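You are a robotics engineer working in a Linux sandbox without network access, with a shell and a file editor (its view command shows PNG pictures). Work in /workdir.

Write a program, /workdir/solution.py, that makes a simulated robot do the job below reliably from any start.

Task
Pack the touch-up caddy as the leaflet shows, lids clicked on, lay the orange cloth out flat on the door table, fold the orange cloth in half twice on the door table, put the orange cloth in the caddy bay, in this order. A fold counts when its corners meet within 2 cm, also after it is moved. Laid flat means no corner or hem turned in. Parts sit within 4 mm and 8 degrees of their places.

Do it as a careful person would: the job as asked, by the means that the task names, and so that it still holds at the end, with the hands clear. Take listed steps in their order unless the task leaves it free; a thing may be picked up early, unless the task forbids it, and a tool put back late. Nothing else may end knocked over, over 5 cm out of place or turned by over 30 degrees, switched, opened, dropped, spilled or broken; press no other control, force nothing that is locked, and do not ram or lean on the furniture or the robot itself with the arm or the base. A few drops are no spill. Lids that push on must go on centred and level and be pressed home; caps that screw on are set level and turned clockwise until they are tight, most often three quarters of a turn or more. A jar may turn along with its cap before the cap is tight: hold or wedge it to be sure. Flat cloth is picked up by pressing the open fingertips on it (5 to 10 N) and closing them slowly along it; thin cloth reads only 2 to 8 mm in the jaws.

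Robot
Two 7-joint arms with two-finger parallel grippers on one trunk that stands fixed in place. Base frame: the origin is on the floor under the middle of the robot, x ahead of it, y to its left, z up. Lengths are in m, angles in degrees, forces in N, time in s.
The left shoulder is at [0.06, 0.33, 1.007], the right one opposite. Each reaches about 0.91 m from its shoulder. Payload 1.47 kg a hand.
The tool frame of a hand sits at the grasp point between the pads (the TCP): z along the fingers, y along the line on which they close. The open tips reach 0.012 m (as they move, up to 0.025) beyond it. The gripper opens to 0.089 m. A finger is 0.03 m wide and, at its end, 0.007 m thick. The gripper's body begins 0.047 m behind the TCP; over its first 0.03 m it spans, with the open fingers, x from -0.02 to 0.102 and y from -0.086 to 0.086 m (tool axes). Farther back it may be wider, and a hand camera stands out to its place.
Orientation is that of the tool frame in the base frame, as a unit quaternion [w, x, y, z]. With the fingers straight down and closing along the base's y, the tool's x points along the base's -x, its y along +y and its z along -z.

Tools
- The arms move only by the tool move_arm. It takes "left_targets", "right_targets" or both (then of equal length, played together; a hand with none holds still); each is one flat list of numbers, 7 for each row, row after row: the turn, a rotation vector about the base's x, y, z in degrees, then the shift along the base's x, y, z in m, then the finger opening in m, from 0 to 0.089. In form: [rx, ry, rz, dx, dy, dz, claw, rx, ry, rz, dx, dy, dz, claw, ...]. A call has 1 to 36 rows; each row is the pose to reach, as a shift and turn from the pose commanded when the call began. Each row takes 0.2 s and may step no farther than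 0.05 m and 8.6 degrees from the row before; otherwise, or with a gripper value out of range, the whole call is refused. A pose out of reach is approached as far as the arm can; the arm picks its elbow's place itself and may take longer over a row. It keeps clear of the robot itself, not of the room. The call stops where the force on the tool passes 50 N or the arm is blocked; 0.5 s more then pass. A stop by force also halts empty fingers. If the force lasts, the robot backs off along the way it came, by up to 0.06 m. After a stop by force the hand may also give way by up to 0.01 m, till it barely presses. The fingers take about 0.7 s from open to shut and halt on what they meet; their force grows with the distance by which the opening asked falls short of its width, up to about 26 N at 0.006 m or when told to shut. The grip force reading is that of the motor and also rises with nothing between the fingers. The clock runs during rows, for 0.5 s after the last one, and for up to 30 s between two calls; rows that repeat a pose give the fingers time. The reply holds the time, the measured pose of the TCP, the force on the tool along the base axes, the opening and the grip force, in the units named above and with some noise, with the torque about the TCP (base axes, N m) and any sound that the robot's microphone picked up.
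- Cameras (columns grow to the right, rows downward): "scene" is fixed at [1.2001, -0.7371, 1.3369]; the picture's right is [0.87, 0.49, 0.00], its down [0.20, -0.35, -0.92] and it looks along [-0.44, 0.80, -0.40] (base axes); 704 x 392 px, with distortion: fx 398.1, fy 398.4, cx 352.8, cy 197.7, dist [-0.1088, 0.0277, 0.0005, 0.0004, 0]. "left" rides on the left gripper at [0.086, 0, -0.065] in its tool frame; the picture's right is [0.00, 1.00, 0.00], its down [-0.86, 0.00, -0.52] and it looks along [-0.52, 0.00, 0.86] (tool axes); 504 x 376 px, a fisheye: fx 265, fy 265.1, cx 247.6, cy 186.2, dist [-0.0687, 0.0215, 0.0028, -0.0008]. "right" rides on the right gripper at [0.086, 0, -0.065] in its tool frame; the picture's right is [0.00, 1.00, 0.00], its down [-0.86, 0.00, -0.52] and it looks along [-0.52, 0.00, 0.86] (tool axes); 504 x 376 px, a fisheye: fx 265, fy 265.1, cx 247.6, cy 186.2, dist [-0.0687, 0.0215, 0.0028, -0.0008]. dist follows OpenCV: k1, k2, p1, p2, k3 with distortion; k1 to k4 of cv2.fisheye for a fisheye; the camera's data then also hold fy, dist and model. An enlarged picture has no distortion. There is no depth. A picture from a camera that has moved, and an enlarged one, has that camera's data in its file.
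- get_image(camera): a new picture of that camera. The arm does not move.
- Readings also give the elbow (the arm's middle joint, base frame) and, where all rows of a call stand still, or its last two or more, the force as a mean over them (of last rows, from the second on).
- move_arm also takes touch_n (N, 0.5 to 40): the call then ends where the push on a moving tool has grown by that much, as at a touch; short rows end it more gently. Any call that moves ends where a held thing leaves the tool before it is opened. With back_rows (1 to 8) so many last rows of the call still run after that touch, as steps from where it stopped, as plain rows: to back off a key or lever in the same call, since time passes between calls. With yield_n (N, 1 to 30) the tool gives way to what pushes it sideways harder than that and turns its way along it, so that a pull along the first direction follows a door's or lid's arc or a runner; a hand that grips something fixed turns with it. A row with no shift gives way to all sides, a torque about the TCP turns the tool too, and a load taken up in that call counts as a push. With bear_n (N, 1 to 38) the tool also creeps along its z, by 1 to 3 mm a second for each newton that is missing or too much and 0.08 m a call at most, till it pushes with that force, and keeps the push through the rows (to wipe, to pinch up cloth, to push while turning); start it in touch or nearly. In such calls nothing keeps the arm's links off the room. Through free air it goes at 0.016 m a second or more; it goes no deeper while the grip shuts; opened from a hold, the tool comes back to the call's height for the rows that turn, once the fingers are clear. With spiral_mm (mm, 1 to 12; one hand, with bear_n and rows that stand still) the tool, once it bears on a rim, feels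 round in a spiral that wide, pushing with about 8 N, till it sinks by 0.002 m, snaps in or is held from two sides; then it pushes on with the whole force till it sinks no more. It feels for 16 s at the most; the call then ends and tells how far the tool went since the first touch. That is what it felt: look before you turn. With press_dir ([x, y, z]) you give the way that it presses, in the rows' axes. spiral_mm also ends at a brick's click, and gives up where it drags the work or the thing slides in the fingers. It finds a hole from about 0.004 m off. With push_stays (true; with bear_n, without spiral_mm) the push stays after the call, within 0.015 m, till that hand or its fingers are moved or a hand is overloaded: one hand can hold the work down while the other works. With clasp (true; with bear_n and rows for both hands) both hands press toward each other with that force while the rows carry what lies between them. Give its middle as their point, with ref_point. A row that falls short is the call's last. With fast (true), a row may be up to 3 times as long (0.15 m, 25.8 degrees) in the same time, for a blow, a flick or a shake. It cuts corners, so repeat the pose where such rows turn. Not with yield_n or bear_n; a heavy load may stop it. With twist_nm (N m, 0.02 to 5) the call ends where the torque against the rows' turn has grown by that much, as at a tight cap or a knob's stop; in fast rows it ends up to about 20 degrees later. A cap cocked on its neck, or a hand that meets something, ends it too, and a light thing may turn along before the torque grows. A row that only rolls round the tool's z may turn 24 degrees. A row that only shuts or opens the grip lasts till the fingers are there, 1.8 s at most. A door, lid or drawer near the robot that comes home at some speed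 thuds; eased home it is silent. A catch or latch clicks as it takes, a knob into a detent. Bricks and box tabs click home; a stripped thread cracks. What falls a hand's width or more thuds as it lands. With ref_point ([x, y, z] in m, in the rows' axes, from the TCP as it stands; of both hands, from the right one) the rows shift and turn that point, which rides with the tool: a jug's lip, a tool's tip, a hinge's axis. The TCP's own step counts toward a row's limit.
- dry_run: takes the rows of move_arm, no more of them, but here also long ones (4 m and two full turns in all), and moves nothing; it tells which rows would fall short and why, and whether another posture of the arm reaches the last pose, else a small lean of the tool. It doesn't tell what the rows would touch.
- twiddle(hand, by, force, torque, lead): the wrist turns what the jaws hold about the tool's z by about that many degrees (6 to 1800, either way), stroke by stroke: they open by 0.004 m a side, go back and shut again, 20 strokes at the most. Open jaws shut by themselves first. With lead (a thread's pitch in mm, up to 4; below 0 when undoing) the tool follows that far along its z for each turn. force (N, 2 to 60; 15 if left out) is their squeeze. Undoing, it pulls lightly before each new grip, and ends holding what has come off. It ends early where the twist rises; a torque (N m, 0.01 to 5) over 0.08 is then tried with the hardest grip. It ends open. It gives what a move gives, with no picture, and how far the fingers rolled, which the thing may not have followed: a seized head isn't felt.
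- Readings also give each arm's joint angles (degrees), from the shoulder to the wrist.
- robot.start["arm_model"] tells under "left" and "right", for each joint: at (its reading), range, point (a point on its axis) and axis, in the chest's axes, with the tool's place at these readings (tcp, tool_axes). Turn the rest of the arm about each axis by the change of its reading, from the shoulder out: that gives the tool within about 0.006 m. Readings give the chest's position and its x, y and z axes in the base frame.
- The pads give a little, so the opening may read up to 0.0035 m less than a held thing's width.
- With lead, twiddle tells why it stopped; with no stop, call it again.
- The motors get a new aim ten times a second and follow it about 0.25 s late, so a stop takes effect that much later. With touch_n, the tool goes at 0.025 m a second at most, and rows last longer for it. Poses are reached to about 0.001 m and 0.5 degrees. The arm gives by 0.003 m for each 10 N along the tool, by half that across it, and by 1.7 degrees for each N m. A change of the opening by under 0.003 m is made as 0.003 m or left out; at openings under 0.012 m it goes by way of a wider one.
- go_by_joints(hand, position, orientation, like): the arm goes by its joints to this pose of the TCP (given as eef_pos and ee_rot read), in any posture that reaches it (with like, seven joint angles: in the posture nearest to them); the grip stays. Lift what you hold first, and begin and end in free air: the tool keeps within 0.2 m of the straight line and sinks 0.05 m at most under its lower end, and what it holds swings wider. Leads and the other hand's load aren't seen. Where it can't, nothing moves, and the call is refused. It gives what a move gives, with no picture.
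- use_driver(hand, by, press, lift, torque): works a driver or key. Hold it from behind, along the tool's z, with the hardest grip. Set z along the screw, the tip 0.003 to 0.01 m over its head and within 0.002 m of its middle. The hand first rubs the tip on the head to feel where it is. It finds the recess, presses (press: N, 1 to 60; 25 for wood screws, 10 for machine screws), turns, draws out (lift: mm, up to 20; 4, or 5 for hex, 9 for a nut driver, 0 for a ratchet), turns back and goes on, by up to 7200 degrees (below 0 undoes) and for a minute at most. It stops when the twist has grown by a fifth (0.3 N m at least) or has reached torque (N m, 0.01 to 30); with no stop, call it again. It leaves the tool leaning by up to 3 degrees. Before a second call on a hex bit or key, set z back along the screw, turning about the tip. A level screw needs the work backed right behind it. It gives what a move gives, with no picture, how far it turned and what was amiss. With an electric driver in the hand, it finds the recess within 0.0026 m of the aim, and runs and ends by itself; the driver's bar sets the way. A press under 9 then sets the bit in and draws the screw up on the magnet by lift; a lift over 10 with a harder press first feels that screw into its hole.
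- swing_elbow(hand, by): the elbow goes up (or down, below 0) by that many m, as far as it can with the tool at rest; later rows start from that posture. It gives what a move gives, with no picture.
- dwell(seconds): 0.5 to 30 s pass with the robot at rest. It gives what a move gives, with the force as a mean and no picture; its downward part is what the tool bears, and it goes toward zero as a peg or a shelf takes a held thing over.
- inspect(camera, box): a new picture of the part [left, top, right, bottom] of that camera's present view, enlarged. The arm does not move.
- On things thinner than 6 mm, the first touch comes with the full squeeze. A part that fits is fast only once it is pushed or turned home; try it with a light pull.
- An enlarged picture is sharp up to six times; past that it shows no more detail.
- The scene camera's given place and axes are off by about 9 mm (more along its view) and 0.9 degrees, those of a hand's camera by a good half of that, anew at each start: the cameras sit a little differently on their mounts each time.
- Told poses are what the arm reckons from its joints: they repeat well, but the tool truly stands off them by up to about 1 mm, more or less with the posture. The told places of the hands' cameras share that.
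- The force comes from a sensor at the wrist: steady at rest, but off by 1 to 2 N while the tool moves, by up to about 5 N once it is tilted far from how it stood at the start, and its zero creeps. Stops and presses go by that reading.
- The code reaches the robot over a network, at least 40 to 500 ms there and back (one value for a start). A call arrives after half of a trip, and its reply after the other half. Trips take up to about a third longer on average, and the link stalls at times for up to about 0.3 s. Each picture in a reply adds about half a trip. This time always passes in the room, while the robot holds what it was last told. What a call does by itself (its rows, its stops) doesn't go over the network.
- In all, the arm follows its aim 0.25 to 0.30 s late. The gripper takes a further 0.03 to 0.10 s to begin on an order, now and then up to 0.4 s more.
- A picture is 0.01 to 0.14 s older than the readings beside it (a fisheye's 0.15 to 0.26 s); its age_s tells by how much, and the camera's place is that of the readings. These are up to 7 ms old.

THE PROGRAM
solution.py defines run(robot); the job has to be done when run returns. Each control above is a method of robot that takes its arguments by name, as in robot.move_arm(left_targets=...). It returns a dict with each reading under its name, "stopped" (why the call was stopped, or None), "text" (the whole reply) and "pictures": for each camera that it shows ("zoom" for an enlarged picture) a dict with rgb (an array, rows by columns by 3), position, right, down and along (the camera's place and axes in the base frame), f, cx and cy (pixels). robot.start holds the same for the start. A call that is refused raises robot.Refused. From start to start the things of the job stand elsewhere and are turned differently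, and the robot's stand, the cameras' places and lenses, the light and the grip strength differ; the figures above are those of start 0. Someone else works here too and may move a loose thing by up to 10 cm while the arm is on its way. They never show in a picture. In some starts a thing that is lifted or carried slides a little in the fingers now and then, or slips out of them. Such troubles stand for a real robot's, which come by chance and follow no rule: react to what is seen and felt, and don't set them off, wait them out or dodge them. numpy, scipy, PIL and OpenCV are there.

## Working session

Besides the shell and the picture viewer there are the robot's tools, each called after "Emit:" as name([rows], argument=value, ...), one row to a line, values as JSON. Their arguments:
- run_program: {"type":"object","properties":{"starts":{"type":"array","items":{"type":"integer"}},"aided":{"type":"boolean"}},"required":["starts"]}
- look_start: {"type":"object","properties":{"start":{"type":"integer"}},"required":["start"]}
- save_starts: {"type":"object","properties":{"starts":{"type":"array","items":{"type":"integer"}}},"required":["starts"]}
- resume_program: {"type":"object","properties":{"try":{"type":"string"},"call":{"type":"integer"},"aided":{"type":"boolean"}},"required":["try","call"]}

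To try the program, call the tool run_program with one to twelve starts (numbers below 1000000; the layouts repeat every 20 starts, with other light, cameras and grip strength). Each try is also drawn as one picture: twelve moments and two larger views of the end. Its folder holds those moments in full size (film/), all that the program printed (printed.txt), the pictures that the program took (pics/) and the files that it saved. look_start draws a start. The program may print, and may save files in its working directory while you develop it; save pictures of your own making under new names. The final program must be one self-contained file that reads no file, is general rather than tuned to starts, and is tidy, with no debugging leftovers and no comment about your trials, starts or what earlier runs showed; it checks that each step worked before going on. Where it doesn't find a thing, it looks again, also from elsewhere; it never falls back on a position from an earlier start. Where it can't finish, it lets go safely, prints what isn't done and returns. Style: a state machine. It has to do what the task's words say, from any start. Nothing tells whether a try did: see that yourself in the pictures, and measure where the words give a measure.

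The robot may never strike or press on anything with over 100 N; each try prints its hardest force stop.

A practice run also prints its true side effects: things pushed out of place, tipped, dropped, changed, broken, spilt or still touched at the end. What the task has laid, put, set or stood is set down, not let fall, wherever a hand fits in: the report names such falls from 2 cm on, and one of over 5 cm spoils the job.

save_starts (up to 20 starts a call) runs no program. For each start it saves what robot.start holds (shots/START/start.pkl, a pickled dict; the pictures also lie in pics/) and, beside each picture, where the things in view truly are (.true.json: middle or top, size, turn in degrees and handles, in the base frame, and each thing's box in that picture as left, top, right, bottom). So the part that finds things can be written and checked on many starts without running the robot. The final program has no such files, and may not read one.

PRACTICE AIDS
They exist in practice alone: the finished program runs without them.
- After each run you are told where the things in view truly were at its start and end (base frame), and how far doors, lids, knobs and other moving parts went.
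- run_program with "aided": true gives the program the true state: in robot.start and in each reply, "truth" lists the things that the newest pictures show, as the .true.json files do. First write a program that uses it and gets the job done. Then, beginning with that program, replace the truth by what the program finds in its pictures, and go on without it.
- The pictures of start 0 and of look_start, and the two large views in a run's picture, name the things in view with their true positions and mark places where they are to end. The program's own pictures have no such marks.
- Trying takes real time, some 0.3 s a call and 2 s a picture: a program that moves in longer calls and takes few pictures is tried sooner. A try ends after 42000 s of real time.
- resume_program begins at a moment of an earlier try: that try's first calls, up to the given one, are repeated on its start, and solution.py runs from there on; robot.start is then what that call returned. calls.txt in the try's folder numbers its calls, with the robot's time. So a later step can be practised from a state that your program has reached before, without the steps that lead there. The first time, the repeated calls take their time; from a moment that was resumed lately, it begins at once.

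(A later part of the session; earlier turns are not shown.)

Emit:
run_program(starts=[200,201,202,204,206,208,209,210,212,213,215,216], aided=true)

```text
start 200: the program ran to its end; ended at 811 s after 315 calls; force stops 0; side effects: none; picture: runs/034_start200/film.png
truly, at the start (base frame, m): white touch-up jar middle [0.47, 0.748, 0.906], turned 90.0 degrees; white wax stick middle [0.59, 0.68, 0.892], turned 90.0 degrees; sage touch-up jar middle [0.47, 0.612, 0.906], turned 90.0 degrees; sage wax stick middle [0.59, 0.748, 0.892], turned 90.0 degrees; walnut touch-up jar middle [0.47, 0.68, 0.906], turned 90.0 degrees; walnut wax stick middle [0.59, 0.612, 0.892], turned 90.0 degrees; stain marker middle [0.5, 0.646, 0.921], turned 90.0 degrees; jar lid middle [0.53, 0.612, 0.891], turned 90.0 degrees; jar lid middle [0.53, 0.68, 0.891], turned 90.0 degrees; jar lid middle [0.53, 0.748, 0.891], turned 90.0 degrees; orange cloth middle [0.712, 0.401, 0.9], its own corners [[0.725, 0.372, 0.881], [0.796, 0.436, 0.882], [0.734, 0.47, 0.916], [0.613, 0.295, 0.881]], 27% lying open; door table top [0.7, 0.5, 0.88], turned 90.0 degrees; caddy bay top [0.53, 0.68, 0.885], turned 90.0 degrees; leaflet middle [0.491, 0.071, 1.013], turned 90.0 degrees; teal t-shirt middle [0.556, -0.252, 0.918], its own corners (two of the hem, then the upper outer ends) [[0.637, -0.264, 0.882], [0.548, -0.279, 0.881], [0.537, -0.152, 0.881], [0.61, -0.327, 0.882]], the middle of its top edge [0.468, -0.192, 0.882], 16% lying open
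truly, at the end (base frame, m): white touch-up jar middle [0.47, 0.748, 0.906], turned 90.0 degrees; white wax stick middle [0.59, 0.68, 0.892], turned 90.0 degrees; sage touch-up jar middle [0.47, 0.612, 0.906], turned 90.0 degrees; sage wax stick middle [0.59, 0.748, 0.892], turned 90.0 degrees; walnut touch-up jar middle [0.47, 0.68, 0.906], turned 90.0 degrees; walnut wax stick middle [0.59, 0.612, 0.892], turned 90.0 degrees; stain marker middle [0.5, 0.646, 0.921], turned 90.0 degrees; jar lid middle [0.53, 0.612, 0.891], turned 90.0 degrees; jar lid middle [0.53, 0.68, 0.891], turned 90.0 degrees; jar lid middle [0.53, 0.748, 0.891], turned 90.0 degrees; orange cloth middle [0.577, 0.109, 0.882], its own corners [[0.731, -0.05, 0.886], [0.433, -0.023, 0.889], [0.425, 0.273, 0.881], [0.715, 0.247, 0.881]], 97% lying open; door table top [0.7, 0.5, 0.88], turned 90.0 degrees; teal t-shirt middle [0.556, -0.252, 0.918], its own corners (two of the hem, then the upper outer ends) [[0.637, -0.264, 0.882], [0.548, -0.279, 0.881], [0.537, -0.152, 0.881], [0.61, -0.327, 0.882]], the middle of its top edge [0.468, -0.192, 0.882], 16% lying open

start 201: the program ran to its end; ended at 1470 s after 894 calls; force stops 0; side effects: none; picture: runs/034_start201/film.png
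truly, at the start (base frame, m): white touch-up jar middle [0.47, 0.748, 0.906], turned 90.0 degrees; white wax stick middle [0.59, 0.68, 0.892], turned 90.0 degrees; sage touch-up jar middle [0.47, 0.612, 0.906], turned 90.0 degrees; sage wax stick middle [0.62, 0.719, 0.892], turned -92.0 degrees; walnut touch-up jar middle [0.47, 0.68, 0.906], turned 90.0 degrees; walnut wax stick middle [0.59, 0.612, 0.892], turned 90.0 degrees; stain marker middle [0.5, 0.646, 0.921], turned 90.0 degrees; jar lid middle [0.53, 0.612, 0.891], turned 90.0 degrees; jar lid middle [0.53, 0.68, 0.891], turned 90.0 degrees; jar lid middle [0.53, 0.748, 0.891], turned 90.0 degrees; orange cloth middle [0.627, 0.357, 0.899], its own corners [[0.664, 0.319, 0.881], [0.697, 0.411, 0.881], [0.625, 0.418, 0.924], [0.555, 0.288, 0.892]], 20% lying open; door table top [0.7, 0.5, 0.88], turned 90.0 degrees; caddy bay top [0.531, 0.68, 0.885], turned 90.0 degrees; leaflet middle [0.534, 0.081, 1.013], turned 87.0 degrees; teal t-shirt middle [0.556, -0.252, 0.918], its own corners (two of the hem, then the upper outer ends) [[0.637, -0.264, 0.882], [0.548, -0.279, 0.881], [0.537, -0.152, 0.881], [0.61, -0.328, 0.882]], the middle of its top edge [0.468, -0.192, 0.882], 16% lying open
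truly, at the end (base frame, m): white touch-up jar middle [0.656, 0.611, 0.906], turned 90.0 degrees; white wax stick middle [0.7, 0.611, 0.905], turned 90.0 degrees; sage touch-up jar middle [0.654, 0.681, 0.906], turned 105.0 degrees; sage wax stick middle [0.7, 0.68, 0.905], turned -90.0 degrees; walnut touch-up jar middle [0.655, 0.749, 0.906], turned 104.0 degrees; walnut wax stick middle [0.7, 0.75, 0.905], turned 90.0 degrees; stain marker middle [0.48, 0.622, 0.921], turned 37.0 degrees; jar lid middle [0.564, 0.589, 0.903], turned -69.0 degrees; jar lid middle [0.654, 0.681, 0.927], turned 60.0 degrees; jar lid middle [0.655, 0.749, 0.927], turned 45.0 degrees; orange cloth middle [0.502, 0.17, 0.881], its own corners [[0.363, 0.237, 0.86], [0.657, 0.249, 0.881], [0.654, 0.245, 0.892], [0.354, 0.237, 0.865]], 51% lying open; door table top [0.7, 0.5, 0.88], turned 90.0 degrees; caddy bay top [0.531, 0.68, 0.885], turned 90.0 degrees; teal t-shirt middle [0.556, -0.252, 0.918], its own corners (two of the hem, then the upper outer ends) [[0.637, -0.264, 0.882], [0.548, -0.279, 0.881], [0.537, -0.152, 0.881], [0.61, -0.328, 0.882]], the middle of its top edge [0.468, -0.192, 0.882], 16% lying open

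start 202: the program ran to its end; ended at 750 s after 323 calls; force stops 1, the hardest at 65 N; side effects: none; picture: runs/034_start202/film.png
truly, at the start (base frame, m): white touch-up jar middle [0.47, 0.698, 0.906], turned 90.0 degrees; white wax stick middle [0.59, 0.63, 0.892], turned 90.0 degrees; sage touch-up jar middle [0.47, 0.562, 0.906], turned 90.0 degrees; sage wax stick middle [0.603, 0.72, 0.892], turned 160.0 degrees; walnut touch-up jar middle [0.47, 0.63, 0.906], turned 90.0 degrees; walnut wax stick middle [0.59, 0.562, 0.892], turned 90.0 degrees; stain marker middle [0.5, 0.596, 0.921], turned 90.0 degrees; jar lid middle [0.53, 0.562, 0.891], turned 90.0 degrees; jar lid middle [0.53, 0.63, 0.891], turned 90.0 degrees; jar lid middle [0.53, 0.698, 0.891], turned 90.0 degrees; orange cloth middle [0.69, 0.305, 0.901], its own corners [[0.71, 0.288, 0.881], [0.776, 0.337, 0.884], [0.715, 0.38, 0.911], [0.619, 0.217, 0.892]], 26% lying open; door table top [0.7, 0.45, 0.88], turned 90.0 degrees; caddy bay top [0.531, 0.63, 0.885], turned 90.0 degrees; leaflet middle [0.51, 0.027, 1.013], turned 86.0 degrees; teal t-shirt middle [0.556, -0.302, 0.918], its own corners (two of the hem, then the upper outer ends) [[0.637, -0.314, 0.882], [0.548, -0.329, 0.881], [0.537, -0.202, 0.881], [0.61, -0.378, 0.882]], the middle of its top edge [0.468, -0.242, 0.882], 16% lying open; touch-up caddy middle [0.57, 0.63, 0.892], turned 90.0 degrees
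truly, at the end (base frame, m): white touch-up jar middle [0.47, 0.698, 0.906], turned 90.0 degrees; white wax stick middle [0.59, 0.63, 0.892], turned 90.0 degrees; sage touch-up jar middle [0.47, 0.562, 0.906], turned 90.0 degrees; sage wax stick middle [0.603, 0.72, 0.892], turned 160.0 degrees; walnut touch-up jar middle [0.47, 0.63, 0.906], turned 90.0 degrees; walnut wax stick middle [0.59, 0.562, 0.892], turned 90.0 degrees; stain marker middle [0.5, 0.596, 0.921], turned 90.0 degrees; jar lid middle [0.53, 0.562, 0.891], turned 90.0 degrees; jar lid middle [0.53, 0.63, 0.891], turned 90.0 degrees; jar lid middle [0.53, 0.698, 0.891], turned 90.0 degrees; orange cloth middle [0.635, 0.062, 0.884], its own corners [[0.748, 0.187, 0.901], [0.772, -0.032, 0.881], [0.513, -0.061, 0.881], [0.517, 0.19, 0.902]], 76% lying open; door table top [0.7, 0.45, 0.88], turned 90.0 degrees; caddy bay top [0.531, 0.63, 0.885], turned 90.0 degrees; teal t-shirt middle [0.556, -0.302, 0.918], its own corners (two of the hem, then the upper outer ends) [[0.637, -0.314, 0.882], [0.548, -0.329, 0.881], [0.537, -0.202, 0.881], [0.61, -0.378, 0.882]], the middle of its top edge [0.468, -0.242, 0.882], 16% lying open

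start 204: the program ran to its end; ended at 739 s after 309 calls; force stops 0; side effects: none; picture: runs/034_start204/film.png
truly, at the start (base frame, m): white touch-up jar middle [0.47, 0.748, 0.906], turned 90.0 degrees; white wax stick middle [0.59, 0.68, 0.892], turned 90.0 degrees; sage touch-up jar middle [0.47, 0.612, 0.906], turned 90.0 degrees; sage wax stick middle [0.613, 0.806, 0.887], turned -2.0 degrees; walnut touch-up jar middle [0.47, 0.68, 0.906], turned 90.0 degrees; walnut wax stick middle [0.59, 0.612, 0.892], turned 90.0 degrees; stain marker middle [0.5, 0.646, 0.921], turned 90.0 degrees; jar lid middle [0.53, 0.612, 0.891], turned 90.0 degrees; jar lid middle [0.53, 0.68, 0.891], turned 90.0 degrees; jar lid middle [0.53, 0.748, 0.891], turned 90.0 degrees; orange cloth middle [0.735, 0.378, 0.9], its own corners [[0.754, 0.342, 0.881], [0.822, 0.417, 0.881], [0.772, 0.451, 0.926], [0.63, 0.272, 0.881]], 28% lying open; door table top [0.7, 0.5, 0.88], turned 90.0 degrees; caddy bay top [0.53, 0.68, 0.885], turned 90.0 degrees; leaflet middle [0.508, 0.084, 1.013], turned 92.0 degrees; touch-up caddy middle [0.57, 0.68, 0.892], turned 90.0 degrees; teal t-shirt middle [0.556, -0.252, 0.918], its own corners (two of the hem, then the upper outer ends) [[0.637, -0.264, 0.882], [0.548, -0.279, 0.881], [0.537, -0.152, 0.881], [0.61, -0.327, 0.882]], the middle of its top edge [0.468, -0.192, 0.882], 16% lying open
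truly, at the end (base frame, m): white touch-up jar middle [0.47, 0.748, 0.906], turned 90.0 degrees; white wax stick middle [0.59, 0.68, 0.892], turned 90.0 degrees; sage touch-up jar middle [0.47, 0.612, 0.906], turned 90.0 degrees; sage wax stick middle [0.613, 0.806, 0.887], turned -2.0 degrees; walnut touch-up jar middle [0.47, 0.68, 0.906], turned 90.0 degrees; walnut wax stick middle [0.59, 0.612, 0.892], turned 90.0 degrees; stain marker middle [0.5, 0.646, 0.921], turned 90.0 degrees; jar lid middle [0.53, 0.612, 0.891], turned 90.0 degrees; jar lid middle [0.53, 0.68, 0.891], turned 90.0 degrees; jar lid middle [0.53, 0.748, 0.891], turned 90.0 degrees; orange cloth middle [0.576, 0.12, 0.882], its own corners [[0.735, -0.028, 0.882], [0.722, 0.277, 0.884], [0.423, 0.274, 0.884], [0.436, -0.019, 0.89]], 97% lying open; door table top [0.7, 0.5, 0.88], turned 90.0 degrees; caddy bay top [0.53, 0.68, 0.885], turned 90.0 degrees; teal t-shirt middle [0.556, -0.252, 0.918], its own corners (two of the hem, then the upper outer ends) [[0.637, -0.264, 0.882], [0.548, -0.279, 0.881], [0.537, -0.152, 0.881], [0.61, -0.327, 0.882]], the middle of its top edge [0.468, -0.192, 0.882], 16% lying open

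start 206: the program ran to its end; ended at 726 s after 304 calls; force stops 0; side effects: none; picture: runs/034_start206/film.png
truly, at the start (base frame, m): white touch-up jar middle [0.47, 0.748, 0.906], turned 90.0 degrees; white wax stick middle [0.59, 0.68, 0.892], turned 90.0 degrees; sage touch-up jar middle [0.47, 0.612, 0.906], turned 90.0 degrees; sage wax stick middle [0.596, 0.738, 0.892], turned 16.0 degrees; walnut touch-up jar middle [0.47, 0.68, 0.906], turned 90.0 degrees; walnut wax stick middle [0.59, 0.612, 0.892], turned 90.0 degrees; stain marker middle [0.5, 0.646, 0.921], turned 90.0 degrees; jar lid middle [0.53, 0.612, 0.891], turned 90.0 degrees; jar lid middle [0.53, 0.68, 0.891], turned 90.0 degrees; jar lid middle [0.53, 0.748, 0.891], turned 90.0 degrees; orange cloth middle [0.634, 0.336, 0.903], its own corners [[0.667, 0.315, 0.881], [0.719, 0.392, 0.886], [0.654, 0.389, 0.92], [0.568, 0.207, 0.922]], 23% lying open; door table top [0.7, 0.5, 0.88], turned 90.0 degrees; caddy bay top [0.53, 0.68, 0.885], turned 90.0 degrees; leaflet middle [0.498, 0.08, 1.013], turned 93.0 degrees
truly, at the end (base frame, m): white touch-up jar middle [0.47, 0.748, 0.906], turned 90.0 degrees; white wax stick middle [0.59, 0.68, 0.892], turned 90.0 degrees; sage touch-up jar middle [0.47, 0.612, 0.906], turned 90.0 degrees; sage wax stick middle [0.596, 0.738, 0.892], turned 16.0 degrees; walnut touch-up jar middle [0.47, 0.68, 0.906], turned 90.0 degrees; walnut wax stick middle [0.59, 0.612, 0.892], turned 90.0 degrees; stain marker middle [0.5, 0.646, 0.921], turned 90.0 degrees; jar lid middle [0.53, 0.612, 0.891], turned 90.0 degrees; jar lid middle [0.53, 0.68, 0.891], turned 90.0 degrees; jar lid middle [0.53, 0.748, 0.891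], turned 90.0 degrees; orange cloth middle [0.578, 0.108, 0.881], its own corners [[0.425, -0.055, 0.881], [0.724, -0.032, 0.887], [0.73, 0.27, 0.881], [0.425, 0.26, 0.881]], 98% lying open; door table top [0.7, 0.5, 0.88], turned 90.0 degrees; caddy bay top [0.53, 0.68, 0.885], turned 90.0 degrees; teal t-shirt middle [0.554, -0.245, 0.916], its own corners (two of the hem, then the upper outer ends) [[0.637, -0.263, 0.882], [0.551, -0.276, 0.882], [0.53, -0.119, 0.881], [0.61, -0.327, 0.882]], the middle of its top edge [0.461, -0.19, 0.881], 18% lying open

start 208: the program ran to its end; ended at 1384 s after 871 calls; force stops 0; side effects: none; picture: runs/034_start208/film.png
truly, at the start (base frame, m): white touch-up jar middle [0.47, 0.748, 0.906], turned 90.0 degrees; white wax stick middle [0.59, 0.68, 0.892], turned 90.0 degrees; sage touch-up jar middle [0.47, 0.612, 0.906], turned 90.0 degrees; sage wax stick middle [0.602, 0.749, 0.892], turned -152.0 degrees; walnut touch-up jar middle [0.47, 0.68, 0.906], turned 90.0 degrees; walnut wax stick middle [0.59, 0.612, 0.892], turned 90.0 degrees; stain marker middle [0.5, 0.646, 0.921], turned 90.0 degrees; jar lid middle [0.53, 0.612, 0.891], turned 90.0 degrees; jar lid middle [0.53, 0.68, 0.891], turned 90.0 degrees; jar lid middle [0.53, 0.748, 0.891], turned 90.0 degrees; orange cloth middle [0.641, 0.341, 0.902], its own corners [[0.662, 0.318, 0.881], [0.718, 0.388, 0.882], [0.66, 0.405, 0.929], [0.576, 0.234, 0.9]], 24% lying open; door table top [0.7, 0.5, 0.88], turned 90.0 degrees; caddy bay top [0.531, 0.68, 0.885], turned 90.0 degrees; leaflet middle [0.488, 0.073, 1.013], turned 90.0 degrees; touch-up caddy middle [0.57, 0.68, 0.892], turned 90.0 degrees; teal t-shirt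 middle [0.556, -0.252, 0.918], its own corners (two of the hem, then the upper outer ends) [[0.637, -0.264, 0.882], [0.548, -0.279, 0.881], [0.537, -0.152, 0.881], [0.61, -0.328, 0.882]], the middle of its top edge [0.468, -0.192, 0.882], 16% lying open
truly, at the end (base frame, m): white touch-up jar middle [0.656, 0.61, 0.906], turned 90.0 degrees; white wax stick middle [0.7, 0.61, 0.905], turned 90.0 degrees; sage touch-up jar middle [0.656, 0.68, 0.906], turned 105.0 degrees; sage wax stick middle [0.701, 0.68, 0.905], turned -90.0 degrees; walnut touch-up jar middle [0.656, 0.75, 0.906], turned 105.0 degrees; walnut wax stick middle [0.7, 0.751, 0.905], turned 90.0 degrees; stain marker middle [0.478, 0.626, 0.921], turned -173.0 degrees; jar lid middle [0.493, 0.676, 0.904], turned 0.0 degrees; jar lid middle [0.656, 0.61, 0.927], turned 91.0 degrees; jar lid middle [0.656, 0.75, 0.927], turned 49.0 degrees; orange cloth middle [0.659, 0.114, 0.883], its own corners [[0.615, -0.045, 0.881], [0.598, -0.046, 0.881], [0.582, 0.267, 0.883], [0.582, 0.261, 0.883]], 49% lying open; door table top [0.7, 0.5, 0.88], turned 90.0 degrees; caddy bay top [0.531, 0.68, 0.885], turned 90.0 degrees; teal t-shirt middle [0.556, -0.252, 0.918], its own corners (two of the hem, then the upper outer ends) [[0.637, -0.264, 0.882], [0.548, -0.279, 0.881], [0.537, -0.152, 0.881], [0.61, -0.328, 0.882]], the middle of its top edge [0.468, -0.192, 0.882], 16% lying open

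start 209: the program ran to its end; ended at 725 s after 301 calls; force stops 0; side effects: none; picture: runs/034_start209/film.png
truly, at the start (base frame, m): white touch-up jar middle [0.47, 0.648, 0.906], turned 90.0 degrees; white wax stick middle [0.59, 0.58, 0.892], turned 90.0 degrees; sage touch-up jar middle [0.47, 0.512, 0.906], turned 90.0 degrees; sage wax stick middle [0.59, 0.648, 0.892], turned 90.0 degrees; walnut touch-up jar middle [0.47, 0.58, 0.906], turned 90.0 degrees; walnut wax stick middle [0.59, 0.512, 0.892], turned 90.0 degrees; stain marker middle [0.5, 0.546, 0.921], turned 90.0 degrees; jar lid middle [0.53, 0.512, 0.891], turned 90.0 degrees; jar lid middle [0.53, 0.58, 0.891], turned 90.0 degrees; jar lid middle [0.53, 0.648, 0.891], turned 90.0 degrees; orange cloth middle [0.695, 0.285, 0.899], its own corners [[0.718, 0.25, 0.881], [0.773, 0.33, 0.889], [0.709, 0.373, 0.901], [0.618, 0.168, 0.908]], 32% lying open; door table top [0.7, 0.4, 0.88], turned 90.0 degrees; caddy bay top [0.531, 0.58, 0.885], turned 90.0 degrees; leaflet middle [0.537, -0.016, 1.013], turned 92.0 degrees; touch-up caddy middle [0.57, 0.58, 0.892], turned 90.0 degrees
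truly, at the end (base frame, m): white touch-up jar middle [0.47, 0.648, 0.906], turned 90.0 degrees; white wax stick middle [0.59, 0.58, 0.892], turned 90.0 degrees; sage touch-up jar middle [0.47, 0.512, 0.906], turned 90.0 degrees; sage wax stick middle [0.59, 0.648, 0.892], turned 90.0 degrees; walnut touch-up jar middle [0.47, 0.58, 0.906], turned 90.0 degrees; walnut wax stick middle [0.59, 0.512, 0.892], turned 90.0 degrees; stain marker middle [0.5, 0.546, 0.921], turned 90.0 degrees; jar lid middle [0.53, 0.512, 0.891], turned 90.0 degrees; jar lid middle [0.53, 0.58, 0.891], turned 90.0 degrees; jar lid middle [0.53, 0.648, 0.891], turned 90.0 degrees; orange cloth middle [0.524, -0.008, 0.885], its own corners [[0.485, 0.198, 0.897], [0.631, -0.014, 0.888], [0.447, -0.207, 0.881], [0.664, -0.027, 0.881]], 46% lying open; door table top [0.7, 0.4, 0.88], turned 90.0 degrees; caddy bay top [0.531, 0.58, 0.885], turned 90.0 degrees; teal t-shirt middle [0.556, -0.352, 0.918], its own corners (two of the hem, then the upper outer ends) [[0.637, -0.364, 0.882], [0.548, -0.379, 0.881], [0.537, -0.252, 0.881], [0.61, -0.428, 0.882]], the middle of its top edge [0.468, -0.292, 0.882], 16% lying open

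start 210: the program ran to its end; ended at 749 s after 325 calls; force stops 0; side effects: none; picture: runs/034_start210/film.png
truly, at the start (base frame, m): white touch-up jar middle [0.47, 0.748, 0.906], turned 90.0 degrees; white wax stick middle [0.59, 0.68, 0.892], turned 90.0 degrees; sage touch-up jar middle [0.47, 0.612, 0.906], turned 90.0 degrees; sage wax stick middle [0.614, 0.751, 0.892], turned 78.0 degrees; walnut touch-up jar middle [0.47, 0.68, 0.906], turned 90.0 degrees; walnut wax stick middle [0.59, 0.612, 0.892], turned 90.0 degrees; stain marker middle [0.5, 0.646, 0.921], turned 90.0 degrees; jar lid middle [0.53, 0.612, 0.891], turned 90.0 degrees; jar lid middle [0.53, 0.68, 0.891], turned 90.0 degrees; jar lid middle [0.53, 0.748, 0.891], turned 90.0 degrees; orange cloth middle [0.749, 0.396, 0.901], its own corners [[0.771, 0.347, 0.881], [0.839, 0.421, 0.883], [0.783, 0.464, 0.916], [0.658, 0.288, 0.881]], 28% lying open; door table top [0.7, 0.5, 0.88], turned 90.0 degrees; caddy bay top [0.531, 0.68, 0.885], turned 90.0 degrees; leaflet middle [0.485, 0.072, 1.013], turned 89.0 degrees; touch-up caddy middle [0.57, 0.68, 0.892], turned 90.0 degrees; teal t-shirt middle [0.556, -0.252, 0.918], its own corners (two of the hem, then the upper outer ends) [[0.637, -0.264, 0.882], [0.548, -0.279, 0.881], [0.537, -0.152, 0.881], [0.61, -0.328, 0.882]], the middle of its top edge [0.468, -0.192, 0.882], 16% lying open
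truly, at the end (base frame, m): white touch-up jar middle [0.47, 0.748, 0.906], turned 90.0 degrees; white wax stick middle [0.59, 0.68, 0.892], turned 90.0 degrees; sage touch-up jar middle [0.47, 0.612, 0.906], turned 90.0 degrees; sage wax stick middle [0.614, 0.751, 0.892], turned 78.0 degrees; walnut touch-up jar middle [0.47, 0.68, 0.906], turned 90.0 degrees; walnut wax stick middle [0.59, 0.612, 0.892], turned 90.0 degrees; stain marker middle [0.5, 0.646, 0.921], turned 90.0 degrees; jar lid middle [0.53, 0.612, 0.891], turned 90.0 degrees; jar lid middle [0.53, 0.68, 0.891], turned 90.0 degrees; jar lid middle [0.53, 0.748, 0.891], turned 90.0 degrees; orange cloth middle [0.619, 0.089, 0.885], its own corners [[0.724, 0.002, 0.88], [0.711, 0.228, 0.882], [0.466, 0.238, 0.881], [0.536, 0.025, 0.885]], 68% lying open; door table top [0.7, 0.5, 0.88], turned 90.0 degrees; caddy bay top [0.531, 0.68, 0.885], turned 90.0 degrees; teal t-shirt middle [0.556, -0.252, 0.918], its own corners (two of the hem, then the upper outer ends) [[0.637, -0.264, 0.882], [0.548, -0.279, 0.881], [0.537, -0.152, 0.881], [0.61, -0.328, 0.882]], the middle of its top edge [0.468, -0.192, 0.882], 16% lying open

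start 212: the program ran to its end; ended at 744 s after 310 calls; force stops 0; side effects: none; picture: runs/034_start212/film.png
truly, at the start (base frame, m): white touch-up jar middle [0.47, 0.698, 0.906], turned 90.0 degrees; white wax stick middle [0.59, 0.63, 0.892], turned 90.0 degrees; sage touch-up jar middle [0.47, 0.562, 0.906], turned 90.0 degrees; sage wax stick middle [0.633, 0.759, 0.887], turned 171.0 degrees; walnut touch-up jar middle [0.47, 0.63, 0.906], turned 90.0 degrees; walnut wax stick middle [0.59, 0.562, 0.892], turned 90.0 degrees; stain marker middle [0.5, 0.596, 0.921], turned 90.0 degrees; jar lid middle [0.53, 0.562, 0.891], turned 90.0 degrees; jar lid middle [0.53, 0.63, 0.891], turned 90.0 degrees; jar lid middle [0.53, 0.698, 0.891], turned 90.0 degrees; orange cloth middle [0.669, 0.29, 0.901], its own corners [[0.701, 0.266, 0.881], [0.743, 0.343, 0.894], [0.68, 0.357, 0.923], [0.612, 0.194, 0.936]], 26% lying open; door table top [0.7, 0.45, 0.88], turned 90.0 degrees; caddy bay top [0.531, 0.63, 0.885], turned 90.0 degrees; leaflet middle [0.543, 0.023, 1.013], turned 89.0 degrees; touch-up caddy middle [0.57, 0.63, 0.892], turned 90.0 degrees
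truly, at the end (base frame, m): white touch-up jar middle [0.47, 0.698, 0.906], turned 90.0 degrees; white wax stick middle [0.59, 0.63, 0.892], turned 90.0 degrees; sage touch-up jar middle [0.47, 0.562, 0.906], turned 90.0 degrees; sage wax stick middle [0.633, 0.759, 0.887], turned 171.0 degrees; walnut touch-up jar middle [0.47, 0.63, 0.906], turned 90.0 degrees; walnut wax stick middle [0.59, 0.562, 0.892], turned 90.0 degrees; stain marker middle [0.5, 0.596, 0.921], turned 90.0 degrees; jar lid middle [0.53, 0.562, 0.891], turned 90.0 degrees; jar lid middle [0.53, 0.63, 0.891], turned 90.0 degrees; jar lid middle [0.53, 0.698, 0.891], turned 90.0 degrees; orange cloth middle [0.68, -0.03, 0.888], its own corners [[0.752, 0.176, 0.881], [0.731, -0.073, 0.896], [0.549, -0.137, 0.891], [0.774, -0.113, 0.881]], 46% lying open; door table top [0.7, 0.45, 0.88], turned 90.0 degrees; teal t-shirt middle [0.556, -0.302, 0.918], its own corners (two of the hem, then the upper outer ends) [[0.637, -0.314, 0.882], [0.548, -0.329, 0.881], [0.537, -0.202, 0.881], [0.61, -0.378, 0.882]], the middle of its top edge [0.468, -0.242, 0.882], 16% lying open

start 213: the program ran to its end; ended at 1216 s after 612 calls; force stops 0; side effects: none; picture: runs/034_start213/film.png
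truly, at the start (base frame, m): white touch-up jar middle [0.47, 0.748, 0.906], turned 90.0 degrees; white wax stick middle [0.59, 0.68, 0.892], turned 90.0 degrees; sage touch-up jar middle [0.47, 0.612, 0.906], turned 90.0 degrees; sage wax stick middle [0.59, 0.748, 0.892], turned 90.0 degrees; walnut touch-up jar middle [0.47, 0.68, 0.906], turned 90.0 degrees; walnut wax stick middle [0.59, 0.612, 0.892], turned 90.0 degrees; stain marker middle [0.5, 0.646, 0.921], turned 90.0 degrees; jar lid middle [0.53, 0.612, 0.891], turned 90.0 degrees; jar lid middle [0.53, 0.68, 0.891], turned 90.0 degrees; jar lid middle [0.53, 0.748, 0.891], turned 90.0 degrees; orange cloth middle [0.705, 0.364, 0.902], its own corners [[0.716, 0.342, 0.881], [0.762, 0.437, 0.905], [0.718, 0.442, 0.922], [0.633, 0.257, 0.881]], 28% lying open; door table top [0.7, 0.5, 0.88], turned 90.0 degrees; caddy bay top [0.531, 0.68, 0.885], turned 90.0 degrees; leaflet middle [0.485, 0.074, 1.013], turned 91.0 degrees; teal t-shirt middle [0.556, -0.252, 0.918], its own corners (two of the hem, then the upper outer ends) [[0.637, -0.264, 0.882], [0.548, -0.279, 0.881], [0.537, -0.152, 0.881], [0.61, -0.328, 0.882]], the middle of its top edge [0.468, -0.192, 0.882], 16% lying open
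truly, at the end (base frame, m): white touch-up jar middle [0.692, 0.61, 0.906], turned 90.0 degrees; white wax stick middle [0.736, 0.609, 0.905], turned 90.0 degrees; sage touch-up jar middle [0.691, 0.68, 0.906], turned 105.0 degrees; sage wax stick middle [0.736, 0.68, 0.905], turned 90.0 degrees; walnut touch-up jar middle [0.691, 0.75, 0.906], turned 105.0 degrees; walnut wax stick middle [0.736, 0.751, 0.905], turned 91.0 degrees; stain marker middle [0.69, 0.715, 0.921], turned 107.0 degrees; jar lid middle [0.692, 0.61, 0.927], turned -9.0 degrees; jar lid middle [0.691, 0.68, 0.927], turned 166.0 degrees; jar lid middle [0.691, 0.75, 0.927], turned 61.0 degrees; orange cloth middle [0.571, 0.688, 0.888], its own corners [[0.645, 0.597, 0.886], [0.642, 0.633, 0.905], [0.649, 0.634, 0.886], [0.644, 0.629, 0.886]], 29% lying open; door table top [0.7, 0.5, 0.88], turned 90.0 degrees; caddy bay top [0.567, 0.679, 0.885], turned 90.0 degrees; leaflet middle [0.491, 0.073, 1.013], turned 90.0 degrees; teal t-shirt middle [0.556, -0.252, 0.918], its own corners (two of the hem, then the upper outer ends) [[0.637, -0.264, 0.882], [0.548, -0.279, 0.881], [0.537, -0.152, 0.881], [0.61, -0.328, 0.882]], the middle of its top edge [0.468, -0.192, 0.882], 16% lying open

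start 215: the program ran to its end; ended at 1210 s after 689 calls; force stops 0; side effects: none; picture: runs/034_start215/film.png
truly, at the start (base frame, m): white touch-up jar middle [0.47, 0.748, 0.906], turned 90.0 degrees; white wax stick middle [0.59, 0.68, 0.892], turned 90.0 degrees; sage touch-up jar middle [0.47, 0.612, 0.906], turned 90.0 degrees; sage wax stick middle [0.59, 0.748, 0.892], turned 90.0 degrees; walnut touch-up jar middle [0.47, 0.68, 0.906], turned 90.0 degrees; walnut wax stick middle [0.59, 0.612, 0.892], turned 90.0 degrees; stain marker middle [0.5, 0.646, 0.921], turned 90.0 degrees; jar lid middle [0.53, 0.612, 0.891], turned 90.0 degrees; jar lid middle [0.53, 0.68, 0.891], turned 90.0 degrees; jar lid middle [0.53, 0.748, 0.891], turned 90.0 degrees; orange cloth middle [0.619, 0.329, 0.905], its own corners [[0.654, 0.306, 0.881], [0.691, 0.395, 0.896], [0.63, 0.387, 0.926], [0.563, 0.202, 0.914]], 21% lying open; door table top [0.7, 0.5, 0.88], turned 90.0 degrees; caddy bay top [0.531, 0.68, 0.885], turned 90.0 degrees; leaflet middle [0.478, 0.085, 1.013], turned 88.0 degrees; teal t-shirt middle [0.556, -0.252, 0.918], its own corners (two of the hem, then the upper outer ends) [[0.637, -0.264, 0.882], [0.548, -0.279, 0.881], [0.537, -0.152, 0.881], [0.61, -0.328, 0.882]], the middle of its top edge [0.468, -0.192, 0.882], 16% lying open
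truly, at the end (base frame, m): white touch-up jar middle [0.656, 0.611, 0.906], turned 90.0 degrees; white wax stick middle [0.7, 0.61, 0.905], turned 90.0 degrees; sage touch-up jar middle [0.656, 0.679, 0.906], turned 91.0 degrees; sage wax stick middle [0.701, 0.68, 0.905], turned 90.0 degrees; walnut touch-up jar middle [0.656, 0.751, 0.906], turned 105.0 degrees; walnut wax stick middle [0.7, 0.75, 0.905], turned 90.0 degrees; stain marker middle [0.513, 0.625, 0.892], turned 102.0 degrees; jar lid middle [0.477, 0.682, 0.891], turned 149.0 degrees; jar lid middle [0.656, 0.679, 0.927], turned 45.0 degrees; jar lid middle [0.656, 0.751, 0.927], turned 45.0 degrees; orange cloth middle [0.557, 0.291, 0.883], its own corners [[0.636, 0.237, 0.881], [0.626, 0.23, 0.883], [0.628, 0.196, 0.881], [0.617, 0.205, 0.882]], 28% lying open; door table top [0.7, 0.5, 0.88], turned 90.0 degrees; caddy bay top [0.531, 0.68, 0.885], turned 90.0 degrees; teal t-shirt middle [0.556, -0.252, 0.918], its own corners (two of the hem, then the upper outer ends) [[0.637, -0.264, 0.882], [0.548, -0.279, 0.881], [0.537, -0.152, 0.881], [0.61, -0.328, 0.882]], the middle of its top edge [0.468, -0.192, 0.882], 16% lying open

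start 216: the program ran to its end; ended at 639 s after 246 calls; force stops 0; side effects: none; picture: runs/034_start216/film.png
truly, at the start (base frame, m): white touch-up jar middle [0.47, 0.748, 0.906], turned 90.0 degrees; white wax stick middle [0.59, 0.68, 0.892], turned 90.0 degrees; sage touch-up jar middle [0.47, 0.612, 0.906], turned 90.0 degrees; sage wax stick middle [0.616, 0.814, 0.887], turned 158.0 degrees; walnut touch-up jar middle [0.47, 0.68, 0.906], turned 90.0 degrees; walnut wax stick middle [0.59, 0.612, 0.892], turned 90.0 degrees; stain marker middle [0.5, 0.646, 0.921], turned 90.0 degrees; jar lid middle [0.53, 0.612, 0.891], turned 90.0 degrees; jar lid middle [0.53, 0.68, 0.891], turned 90.0 degrees; jar lid middle [0.53, 0.748, 0.891], turned 90.0 degrees; orange cloth middle [0.604, 0.366, 0.9], its own corners [[0.634, 0.332, 0.881], [0.678, 0.399, 0.894], [0.616, 0.445, 0.909], [0.571, 0.348, 0.934]], 21% lying open; door table top [0.7, 0.5, 0.88], turned 90.0 degrees; caddy bay top [0.53, 0.68, 0.885], turned 90.0 degrees; leaflet middle [0.51, 0.081, 1.013], turned 83.0 degrees; teal t-shirt middle [0.556, -0.252, 0.918], its own corners (two of the hem, then the upper outer ends) [[0.637, -0.264, 0.882], [0.548, -0.279, 0.881], [0.537, -0.152, 0.881], [0.61, -0.327, 0.882]], the middle of its top edge [0.468, -0.192, 0.882], 16% lying open
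truly, at the end (base frame, m): white touch-up jar middle [0.47, 0.748, 0.906], turned 90.0 degrees; white wax stick middle [0.59, 0.68, 0.892], turned 90.0 degrees; sage touch-up jar middle [0.47, 0.612, 0.906], turned 90.0 degrees; sage wax stick middle [0.616, 0.814, 0.887], turned 158.0 degrees; walnut touch-up jar middle [0.47, 0.68, 0.906], turned 90.0 degrees; walnut wax stick middle [0.59, 0.612, 0.892], turned 90.0 degrees; stain marker middle [0.5, 0.646, 0.921], turned 90.0 degrees; jar lid middle [0.53, 0.612, 0.891], turned 90.0 degrees; jar lid middle [0.53, 0.68, 0.891], turned 90.0 degrees; jar lid middle [0.53, 0.748, 0.891], turned 90.0 degrees; orange cloth middle [0.557, 0.288, 0.887], its own corners [[0.633, 0.201, 0.883], [0.594, 0.258, 0.881], [0.608, 0.24, 0.891], [0.632, 0.199, 0.883]], 27% lying open; door table top [0.7, 0.5, 0.88], turned 90.0 degrees; caddy bay top [0.53, 0.68, 0.885], turned 90.0 degrees; teal t-shirt middle [0.556, -0.252, 0.918], its own corners (two of the hem, then the upper outer ends) [[0.637, -0.264, 0.882], [0.548, -0.279, 0.881], [0.537, -0.152, 0.881], [0.61, -0.327, 0.882]], the middle of its top edge [0.468, -0.192, 0.882], 16% lying open
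```

```bash
cd /workdir; python tmp/lg.py 034 200 201 202 204 206 208 209 210 212 213 215 216 | cut -c1-1100; grep -h UNDONE runs/034_*/log.txt | cut -c1-200
```

```text
== 200
[0:0.28 g19] [1:0.28 g20] 1h [2:0.63 g106] hemT.222 [3:1.01 g7 e306/437] FOLD [5:0.51 g6] FOLD [12:0.28 g6 F28] [13:0.28 g7] 1h [14:0.77 g124] squaT.195 [15:0.88 g33 e241/375] squaT.238 [16:0.97 g27 e273/365] squaF.207 [17:1.01 g19 e294/419] squaF.224 [18:1.01 g7 e301/431] FOLD [20:0.52 g7] FOLD [27:0.28 g7 F34] STOW [33:0.27 g4 F42] [34:0.28 g5] 1h [35:0.28 g43] 1h [36:0.26 g20] 1h [37:0.34 g32] 1h [38:0.39 g101] xP [39:0.39 g91] xP [40:0.39 g91] 1h [41:0.43 g78] diagT.366 [42:0.45 g131] hemF.207 [43:0.98 g15 e291/390] squaF.223 [44:1.01 g13 e294/405] squaF.226 [45:0.99 g14 e293/400] squaF.223 [46:1.01 g14 e297/414] squaF.223 [47:1.01 g14 e291/390]
== 201
[0:0.20 g20] [1:0.20 g24] 1h [2:0.41 g73] 1h [3:0.47 g54] diagT.341 [4:0.63 g172] hemF.224 [5:0.97 g9 e285/425] squaF.223 [6:0.99 g7 e299/431] FOLD [8:0.51 g15] [9:0.51 g14] diagT.28 [10:0.96 g13 e288/410] squaF.239 [11:1.00 g10 e303/431] squaF.222 [12:1.01 g10 e306/435] FOLD [14:0.52 g6] !(row 16 (right hand): the held thing left the ) [17:0.49 g12] [18:0.49 g11]
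== 202
[0:0.25 g25] 1h [1:0.31 g73] [2:0.32 g72] 1h [3:0.41 g19] 1h [4:0.37 g32] 1h [5:0.35 g31] 1h [6:0.44 g127] diagT.355 [7:0.54 g171] hemF.191 [8:0.99 g7 e305/426] squaF.223 [9:1.00 g6 e304/430] squaF.223 [10:1.00 g7 e305/430] squaF.223 [11:1.00 g9 e305/433] squaF.207 [12:0.89 g7 e249/400] squaF.223 [13:1.01 g7 e308/435] FOLD [15:0.51 g7] FOLD [22:0.28 g6 F36] [23:0.28 g7] 1h [24:0.51 g116] !(row 4 (left hand): the force on the tool pass) xP [25:0.52 g111] 1h [26:0.40 g99] diagT.378 [27:0.44 g17] 1h [28:0.36 g95] diagT.261 [29:0.49 g141] hemF.212 [30:0.57 g42] diagT.36 [31:0.46 g144] hemF.183 [32:0.65 g29] diagT.327 [33:0.49 g113] hemF.205 [34:0.78 g36] squaF.224 [35:0.79 g34] squaF.226 [36:0.77 g33] xP [37:0.77 g36]
== 204
[0:0.29 g42] 1h [1:0.48 g110] [2:0.48 g108] 1h [3:0.58 g35] diagT.264 [4:0.51 g130] hemF.231 [5:0.67 g30] diagT.356 [6:0.43 g116] hemF.192 [7:0.94 g15 e263/407] squaF.229 [8:0.91 g19 e244/358] squaF.223 [9:0.99 g14 e296/420] squaF.225 [10:1.01 g19 e293/409] squaF.222 [11:0.98 g17 e267/393] squaF.216 [12:1.02 g10 e304/425] FOLD [14:0.52 g7] FOLD [21:0.28 g5 F30] STOW [27:0.29 g80 F161] [28:0.30 g81] 1h [29:0.40 g39] 1h [30:0.38 g28] 1h [31:0.53 g97] 1h [32:0.37 g17] diagT.337 [33:0.50 g28] hemF.191 [34:0.79 g43] squaF.192 [35:0.98 g20 e274/411] squaF.236 [36:0.99 g14 e288/406] squaF.224 [37:1.00 g13 e288/404] squaF.224 [38:1.01 g14 e293/404] squaF.222 [39:1.00 g15 e293/412]
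== 206
[0:0.20 g15] 1h [1:0.30 g26] ERROR [2:0.30 g24] 1h [3:0.41 g126] hemT.207 [4:0.95 g13 e272/403] squaF.207 [5:1.00 g16 e293/417] squaF.223 [6:1.02 g9 e309/437] FOLD [8:0.52 g10] FOLD [15:0.28 g10 F30] STOW [21:0.27 g19 F39] [22:0.28 g19] 1h !(row 22 (left hand): the held thing left the t) [23:0.35 g23] 1h [24:0.56 g74] diagT.303 [25:0.60 g152] hemF.159 [26:0.94 g14 e265/386] squaF.168 [27:0.93 g17 e235/357] squaF.225 [28:1.01 g11 e297/425] squaF.223 [29:1.02 g18 e298/408] squaF.221 [30:1.01 g17 e298/406] squaF.224 [31:1.02 g7 e303/433] FOLD [33:0.51 g10] FOLD [40:0.28 g7 F40] [41:0.28 g7] 1h [42:0.70 g103] squaT.232 [43:0.83 g61 e98/301] squaT.223 [44:0.99 g19 e283/388] squaF.223 [45:1.02 g17 e300/418]
== 208
[0:0.23 g21] 1h [1:0.38 g32] [2:0.37 g26] 1h [3:0.47 g39] 1h [4:0.46 g115] diagT.321 [5:0.52 g181] hemF.211 [6:1.00 g7 e305/428] squaF.223 [7:1.01 g7 e306/435] FOLD [9:0.52 g12] [10:0.51 g11] hemF.224 [11:0.51 g20]
== 209
[0:0.33 g31] 1h [1:0.32 g38] [2:0.32 g42] 1h [3:0.42 g55] 1h [4:0.41 g45] diagT.342 [5:0.42 g128] hemF.198 [6:0.48 g156] diagT.323 [7:0.50 g154] hemF.211 [8:0.51 g184] hemF.192 [9:0.48 g182] diagT.304 [10:0.50 g180] hemF.189 [11:0.46 g120] diagT.339 [12:0.55 g177] hemF.225 [13:1.01 g9 e296/433] squaF.222 [14:1.02 g11 e301/436] squaF.222 [15:1.02 g11 e302/434] squaF.223 [16:1.02 g11 e303/434] xP [17:0.98 g26 e275/404] squaF.207 [18:0.97 g19 e277/426] squaF.223 [19:1.02 g5 e310/440] FOLD [21:0.52 g6] FOLD [28:0.28 g5 F33] [29:0.28 g6] 1h !(row 16 (left hand): the held thing left the t) [30:0.26 g15] 1h [31:0.20 g33] 1h [32:0.26 g41] 1h [33:0.37 g25] diagT.362 [34:0.45 g203]
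== 210
[0:0.29 g26] [1:0.28 g25] 1h [2:0.36 g74] 1h [3:0.39 g67] diagT.306 [4:0.41 g102] hemF.187 [5:0.78 g19] squaF.255 [6:1.01 g11 e298/428] squaF.223 [7:1.02 g9 e304/434] FOLD [9:0.52 g8] FOLD [16:0.27 g13 F27] STOW [22:0.28 g14 F31] [23:0.29 g14] 1h [24:0.28 g44] 1h [25:0.35 g29] hemF.257 [26:0.55 g49] diagT.323 [27:0.53 g164] hemF.202 [28:0.67 g21] diagT.346 [29:0.47 g143] hemF.224 [30:0.50 g152] hemF.215 [31:0.80 g19 e243/364] xP [32:0.82 g20 e252/352] squaF.223 [33:0.99 g19 e285/408] squaF.212 [34:0.97 g23 e281/378] squaF.207 [35:1.00 g21 e289/387] squaF.223 [36:0.98 g23 e257/360] squaF.205 [37:0.96 g27 e235/331] 1h [38:0.37 g82] diagT.315 [39:0.42 g178] hemF.173 [40:0.77 g23] squaF.161 [41:0.70 g20]
== 212
[0:0.26 g39] 1h [1:0.35 g113] [2:0.35 g119] 1h [3:0.38 g47] hemT.239 [4:0.71 g148] squaF.241 [5:0.99 g11 e295/418] squaF.226 [6:1.02 g7 e308/438] FOLD [8:0.52 g8] FOLD [15:0.28 g7 F167] [16:0.28 g9] 1h [17:0.23 g87] 1h [18:0.34 g44] diagT.316 [19:0.50 g141] hemF.191 [20:0.80 g26] squaT.223 [21:0.91 g13 e262/403] squaF.244 [22:0.91 g26 e258/395] squaT.223 [23:0.91 g23 e247/396] 1h [24:0.46 g159] diagT.312 [25:0.51 g114] hemF.203 [26:0.75 g23] squaT.21 [27:0.94 g11 e270/400] squaF.208 [28:1.01 g17 e294/415] squaF.224 [29:1.01 g20 e291/417] squaF.224 [30:1.00 g19 e296/412] squaF.224 [31:1.02 g21 e296/419] 1h [32:0.41 g97] diagT.306 [33:0.46 g139] hemF.177 [34:0.45 g118] hemF.185 [35:0.46 g142]
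== 213
[0:0.28 g22] 1h [1:0.37 g52] [2:0.37 g59] 1h [3:0.53 g42] 1h [4:0.58 g33] diagT.359 [5:0.54 g201] hemF.222 [6:0.89 g13 e221/391] squaF.176 [7:0.83 g15 e238/392] !(row 16 (right hand): the held thing left the ) xP [8:0.88 g13 e230/398] squaF.207 [9:1.01 g5 e296/430] FOLD [11:0.52 g5] FOLD [18:0.28 g5 F34] STOW [24:0.29 g12 F41]
== 215
[0:0.17 g85] 1h [1:0.58 g96] [2:0.58 g102] 1h [3:0.68 g119] diagT.298 [4:0.76 g139] squaF.222 [5:0.98 g15 e292/423] squaF.223 [6:1.02 g7 e308/438] FOLD [8:0.52 g8] FOLD [15:0.28 g5 F29] STOW [21:0.28 g7 F42]
== 216
[0:0.20 g39] 1h [1:0.37 g57] [2:0.36 g50] 1h [3:0.50 g137] diagT.38 [4:0.60 g200] hemF.223 [5:0.97 g15 e271/417] squaF.207 [6:1.00 g15 e295/422] !(row 16 (left hand): the held thing left the t) xP [7:0.96 g16 e294/422] squaF.214 [8:1.00 g6 e300/433] FOLD [10:0.52 g6] FOLD [17:0.28 g4 F31] [18:0.28 g4] 1h [19:0.59 g50] diagT.386 [20:0.56 g138] hemF.221 [21:0.59 g144] hemF.206 [22:1.00 g16 e295/403] squaF.223 [23:1.00 g7 e298/423] squaF.223 [24:1.03 g5 e308/435] FOLD [26:0.53 g6] FOLD [33:0.28 g5 F33] STOW [39:0.27 g4 F70]
UNDONE ['packing the walnut marker', 'laying the cloth flat', 'folding the cloth twice', 'putting the leaflet back'] 809.6 118
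UNDONE ['laying the cloth flat', 'folding the cloth twice', 'putting the cloth in the bay', 'putting the leaflet back'] 1469.6 123
UNDONE ['laying the cloth flat', 'folding the cloth twice', 'putting the cloth in the bay', 'putting the leaflet back'] 749.8 116
UNDONE ['laying the cloth flat', 'folding the cloth twice', 'putting the cloth in the bay', 'putting the leaflet back'] 738.4 116
UNDONE ['packing the walnut marker', 'laying the cloth flat', 'folding the cloth twice', 'putting the leaflet back'] 725.0 115
UNDONE ['laying the cloth flat', 'folding the cloth twice', 'putting the cloth in the bay', 'putting the leaflet back'] 1384.0 116
UNDONE ['laying the cloth flat', 'folding the cloth twice', 'putting the cloth in the bay', 'putting the leaflet back'] 724.4 115
UNDONE ['packing the walnut marker', 'laying the cloth flat', 'folding the cloth twice', 'putting the leaflet back'] 748.8 118
UNDONE ['laying the cloth flat', 'folding the cloth twice', 'putting the cloth in the bay', 'putting the leaflet back'] 743.6 119
UNDONE [] 1215.3 117
UNDONE ['packing the black lid', 'packing the walnut marker', 'putting the leaflet back'] 1209.0 111
UNDONE ['packing the black lid', 'packing the black lid', 'packing the walnut marker', 'putting the leaflet back'] 637.2 98
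```

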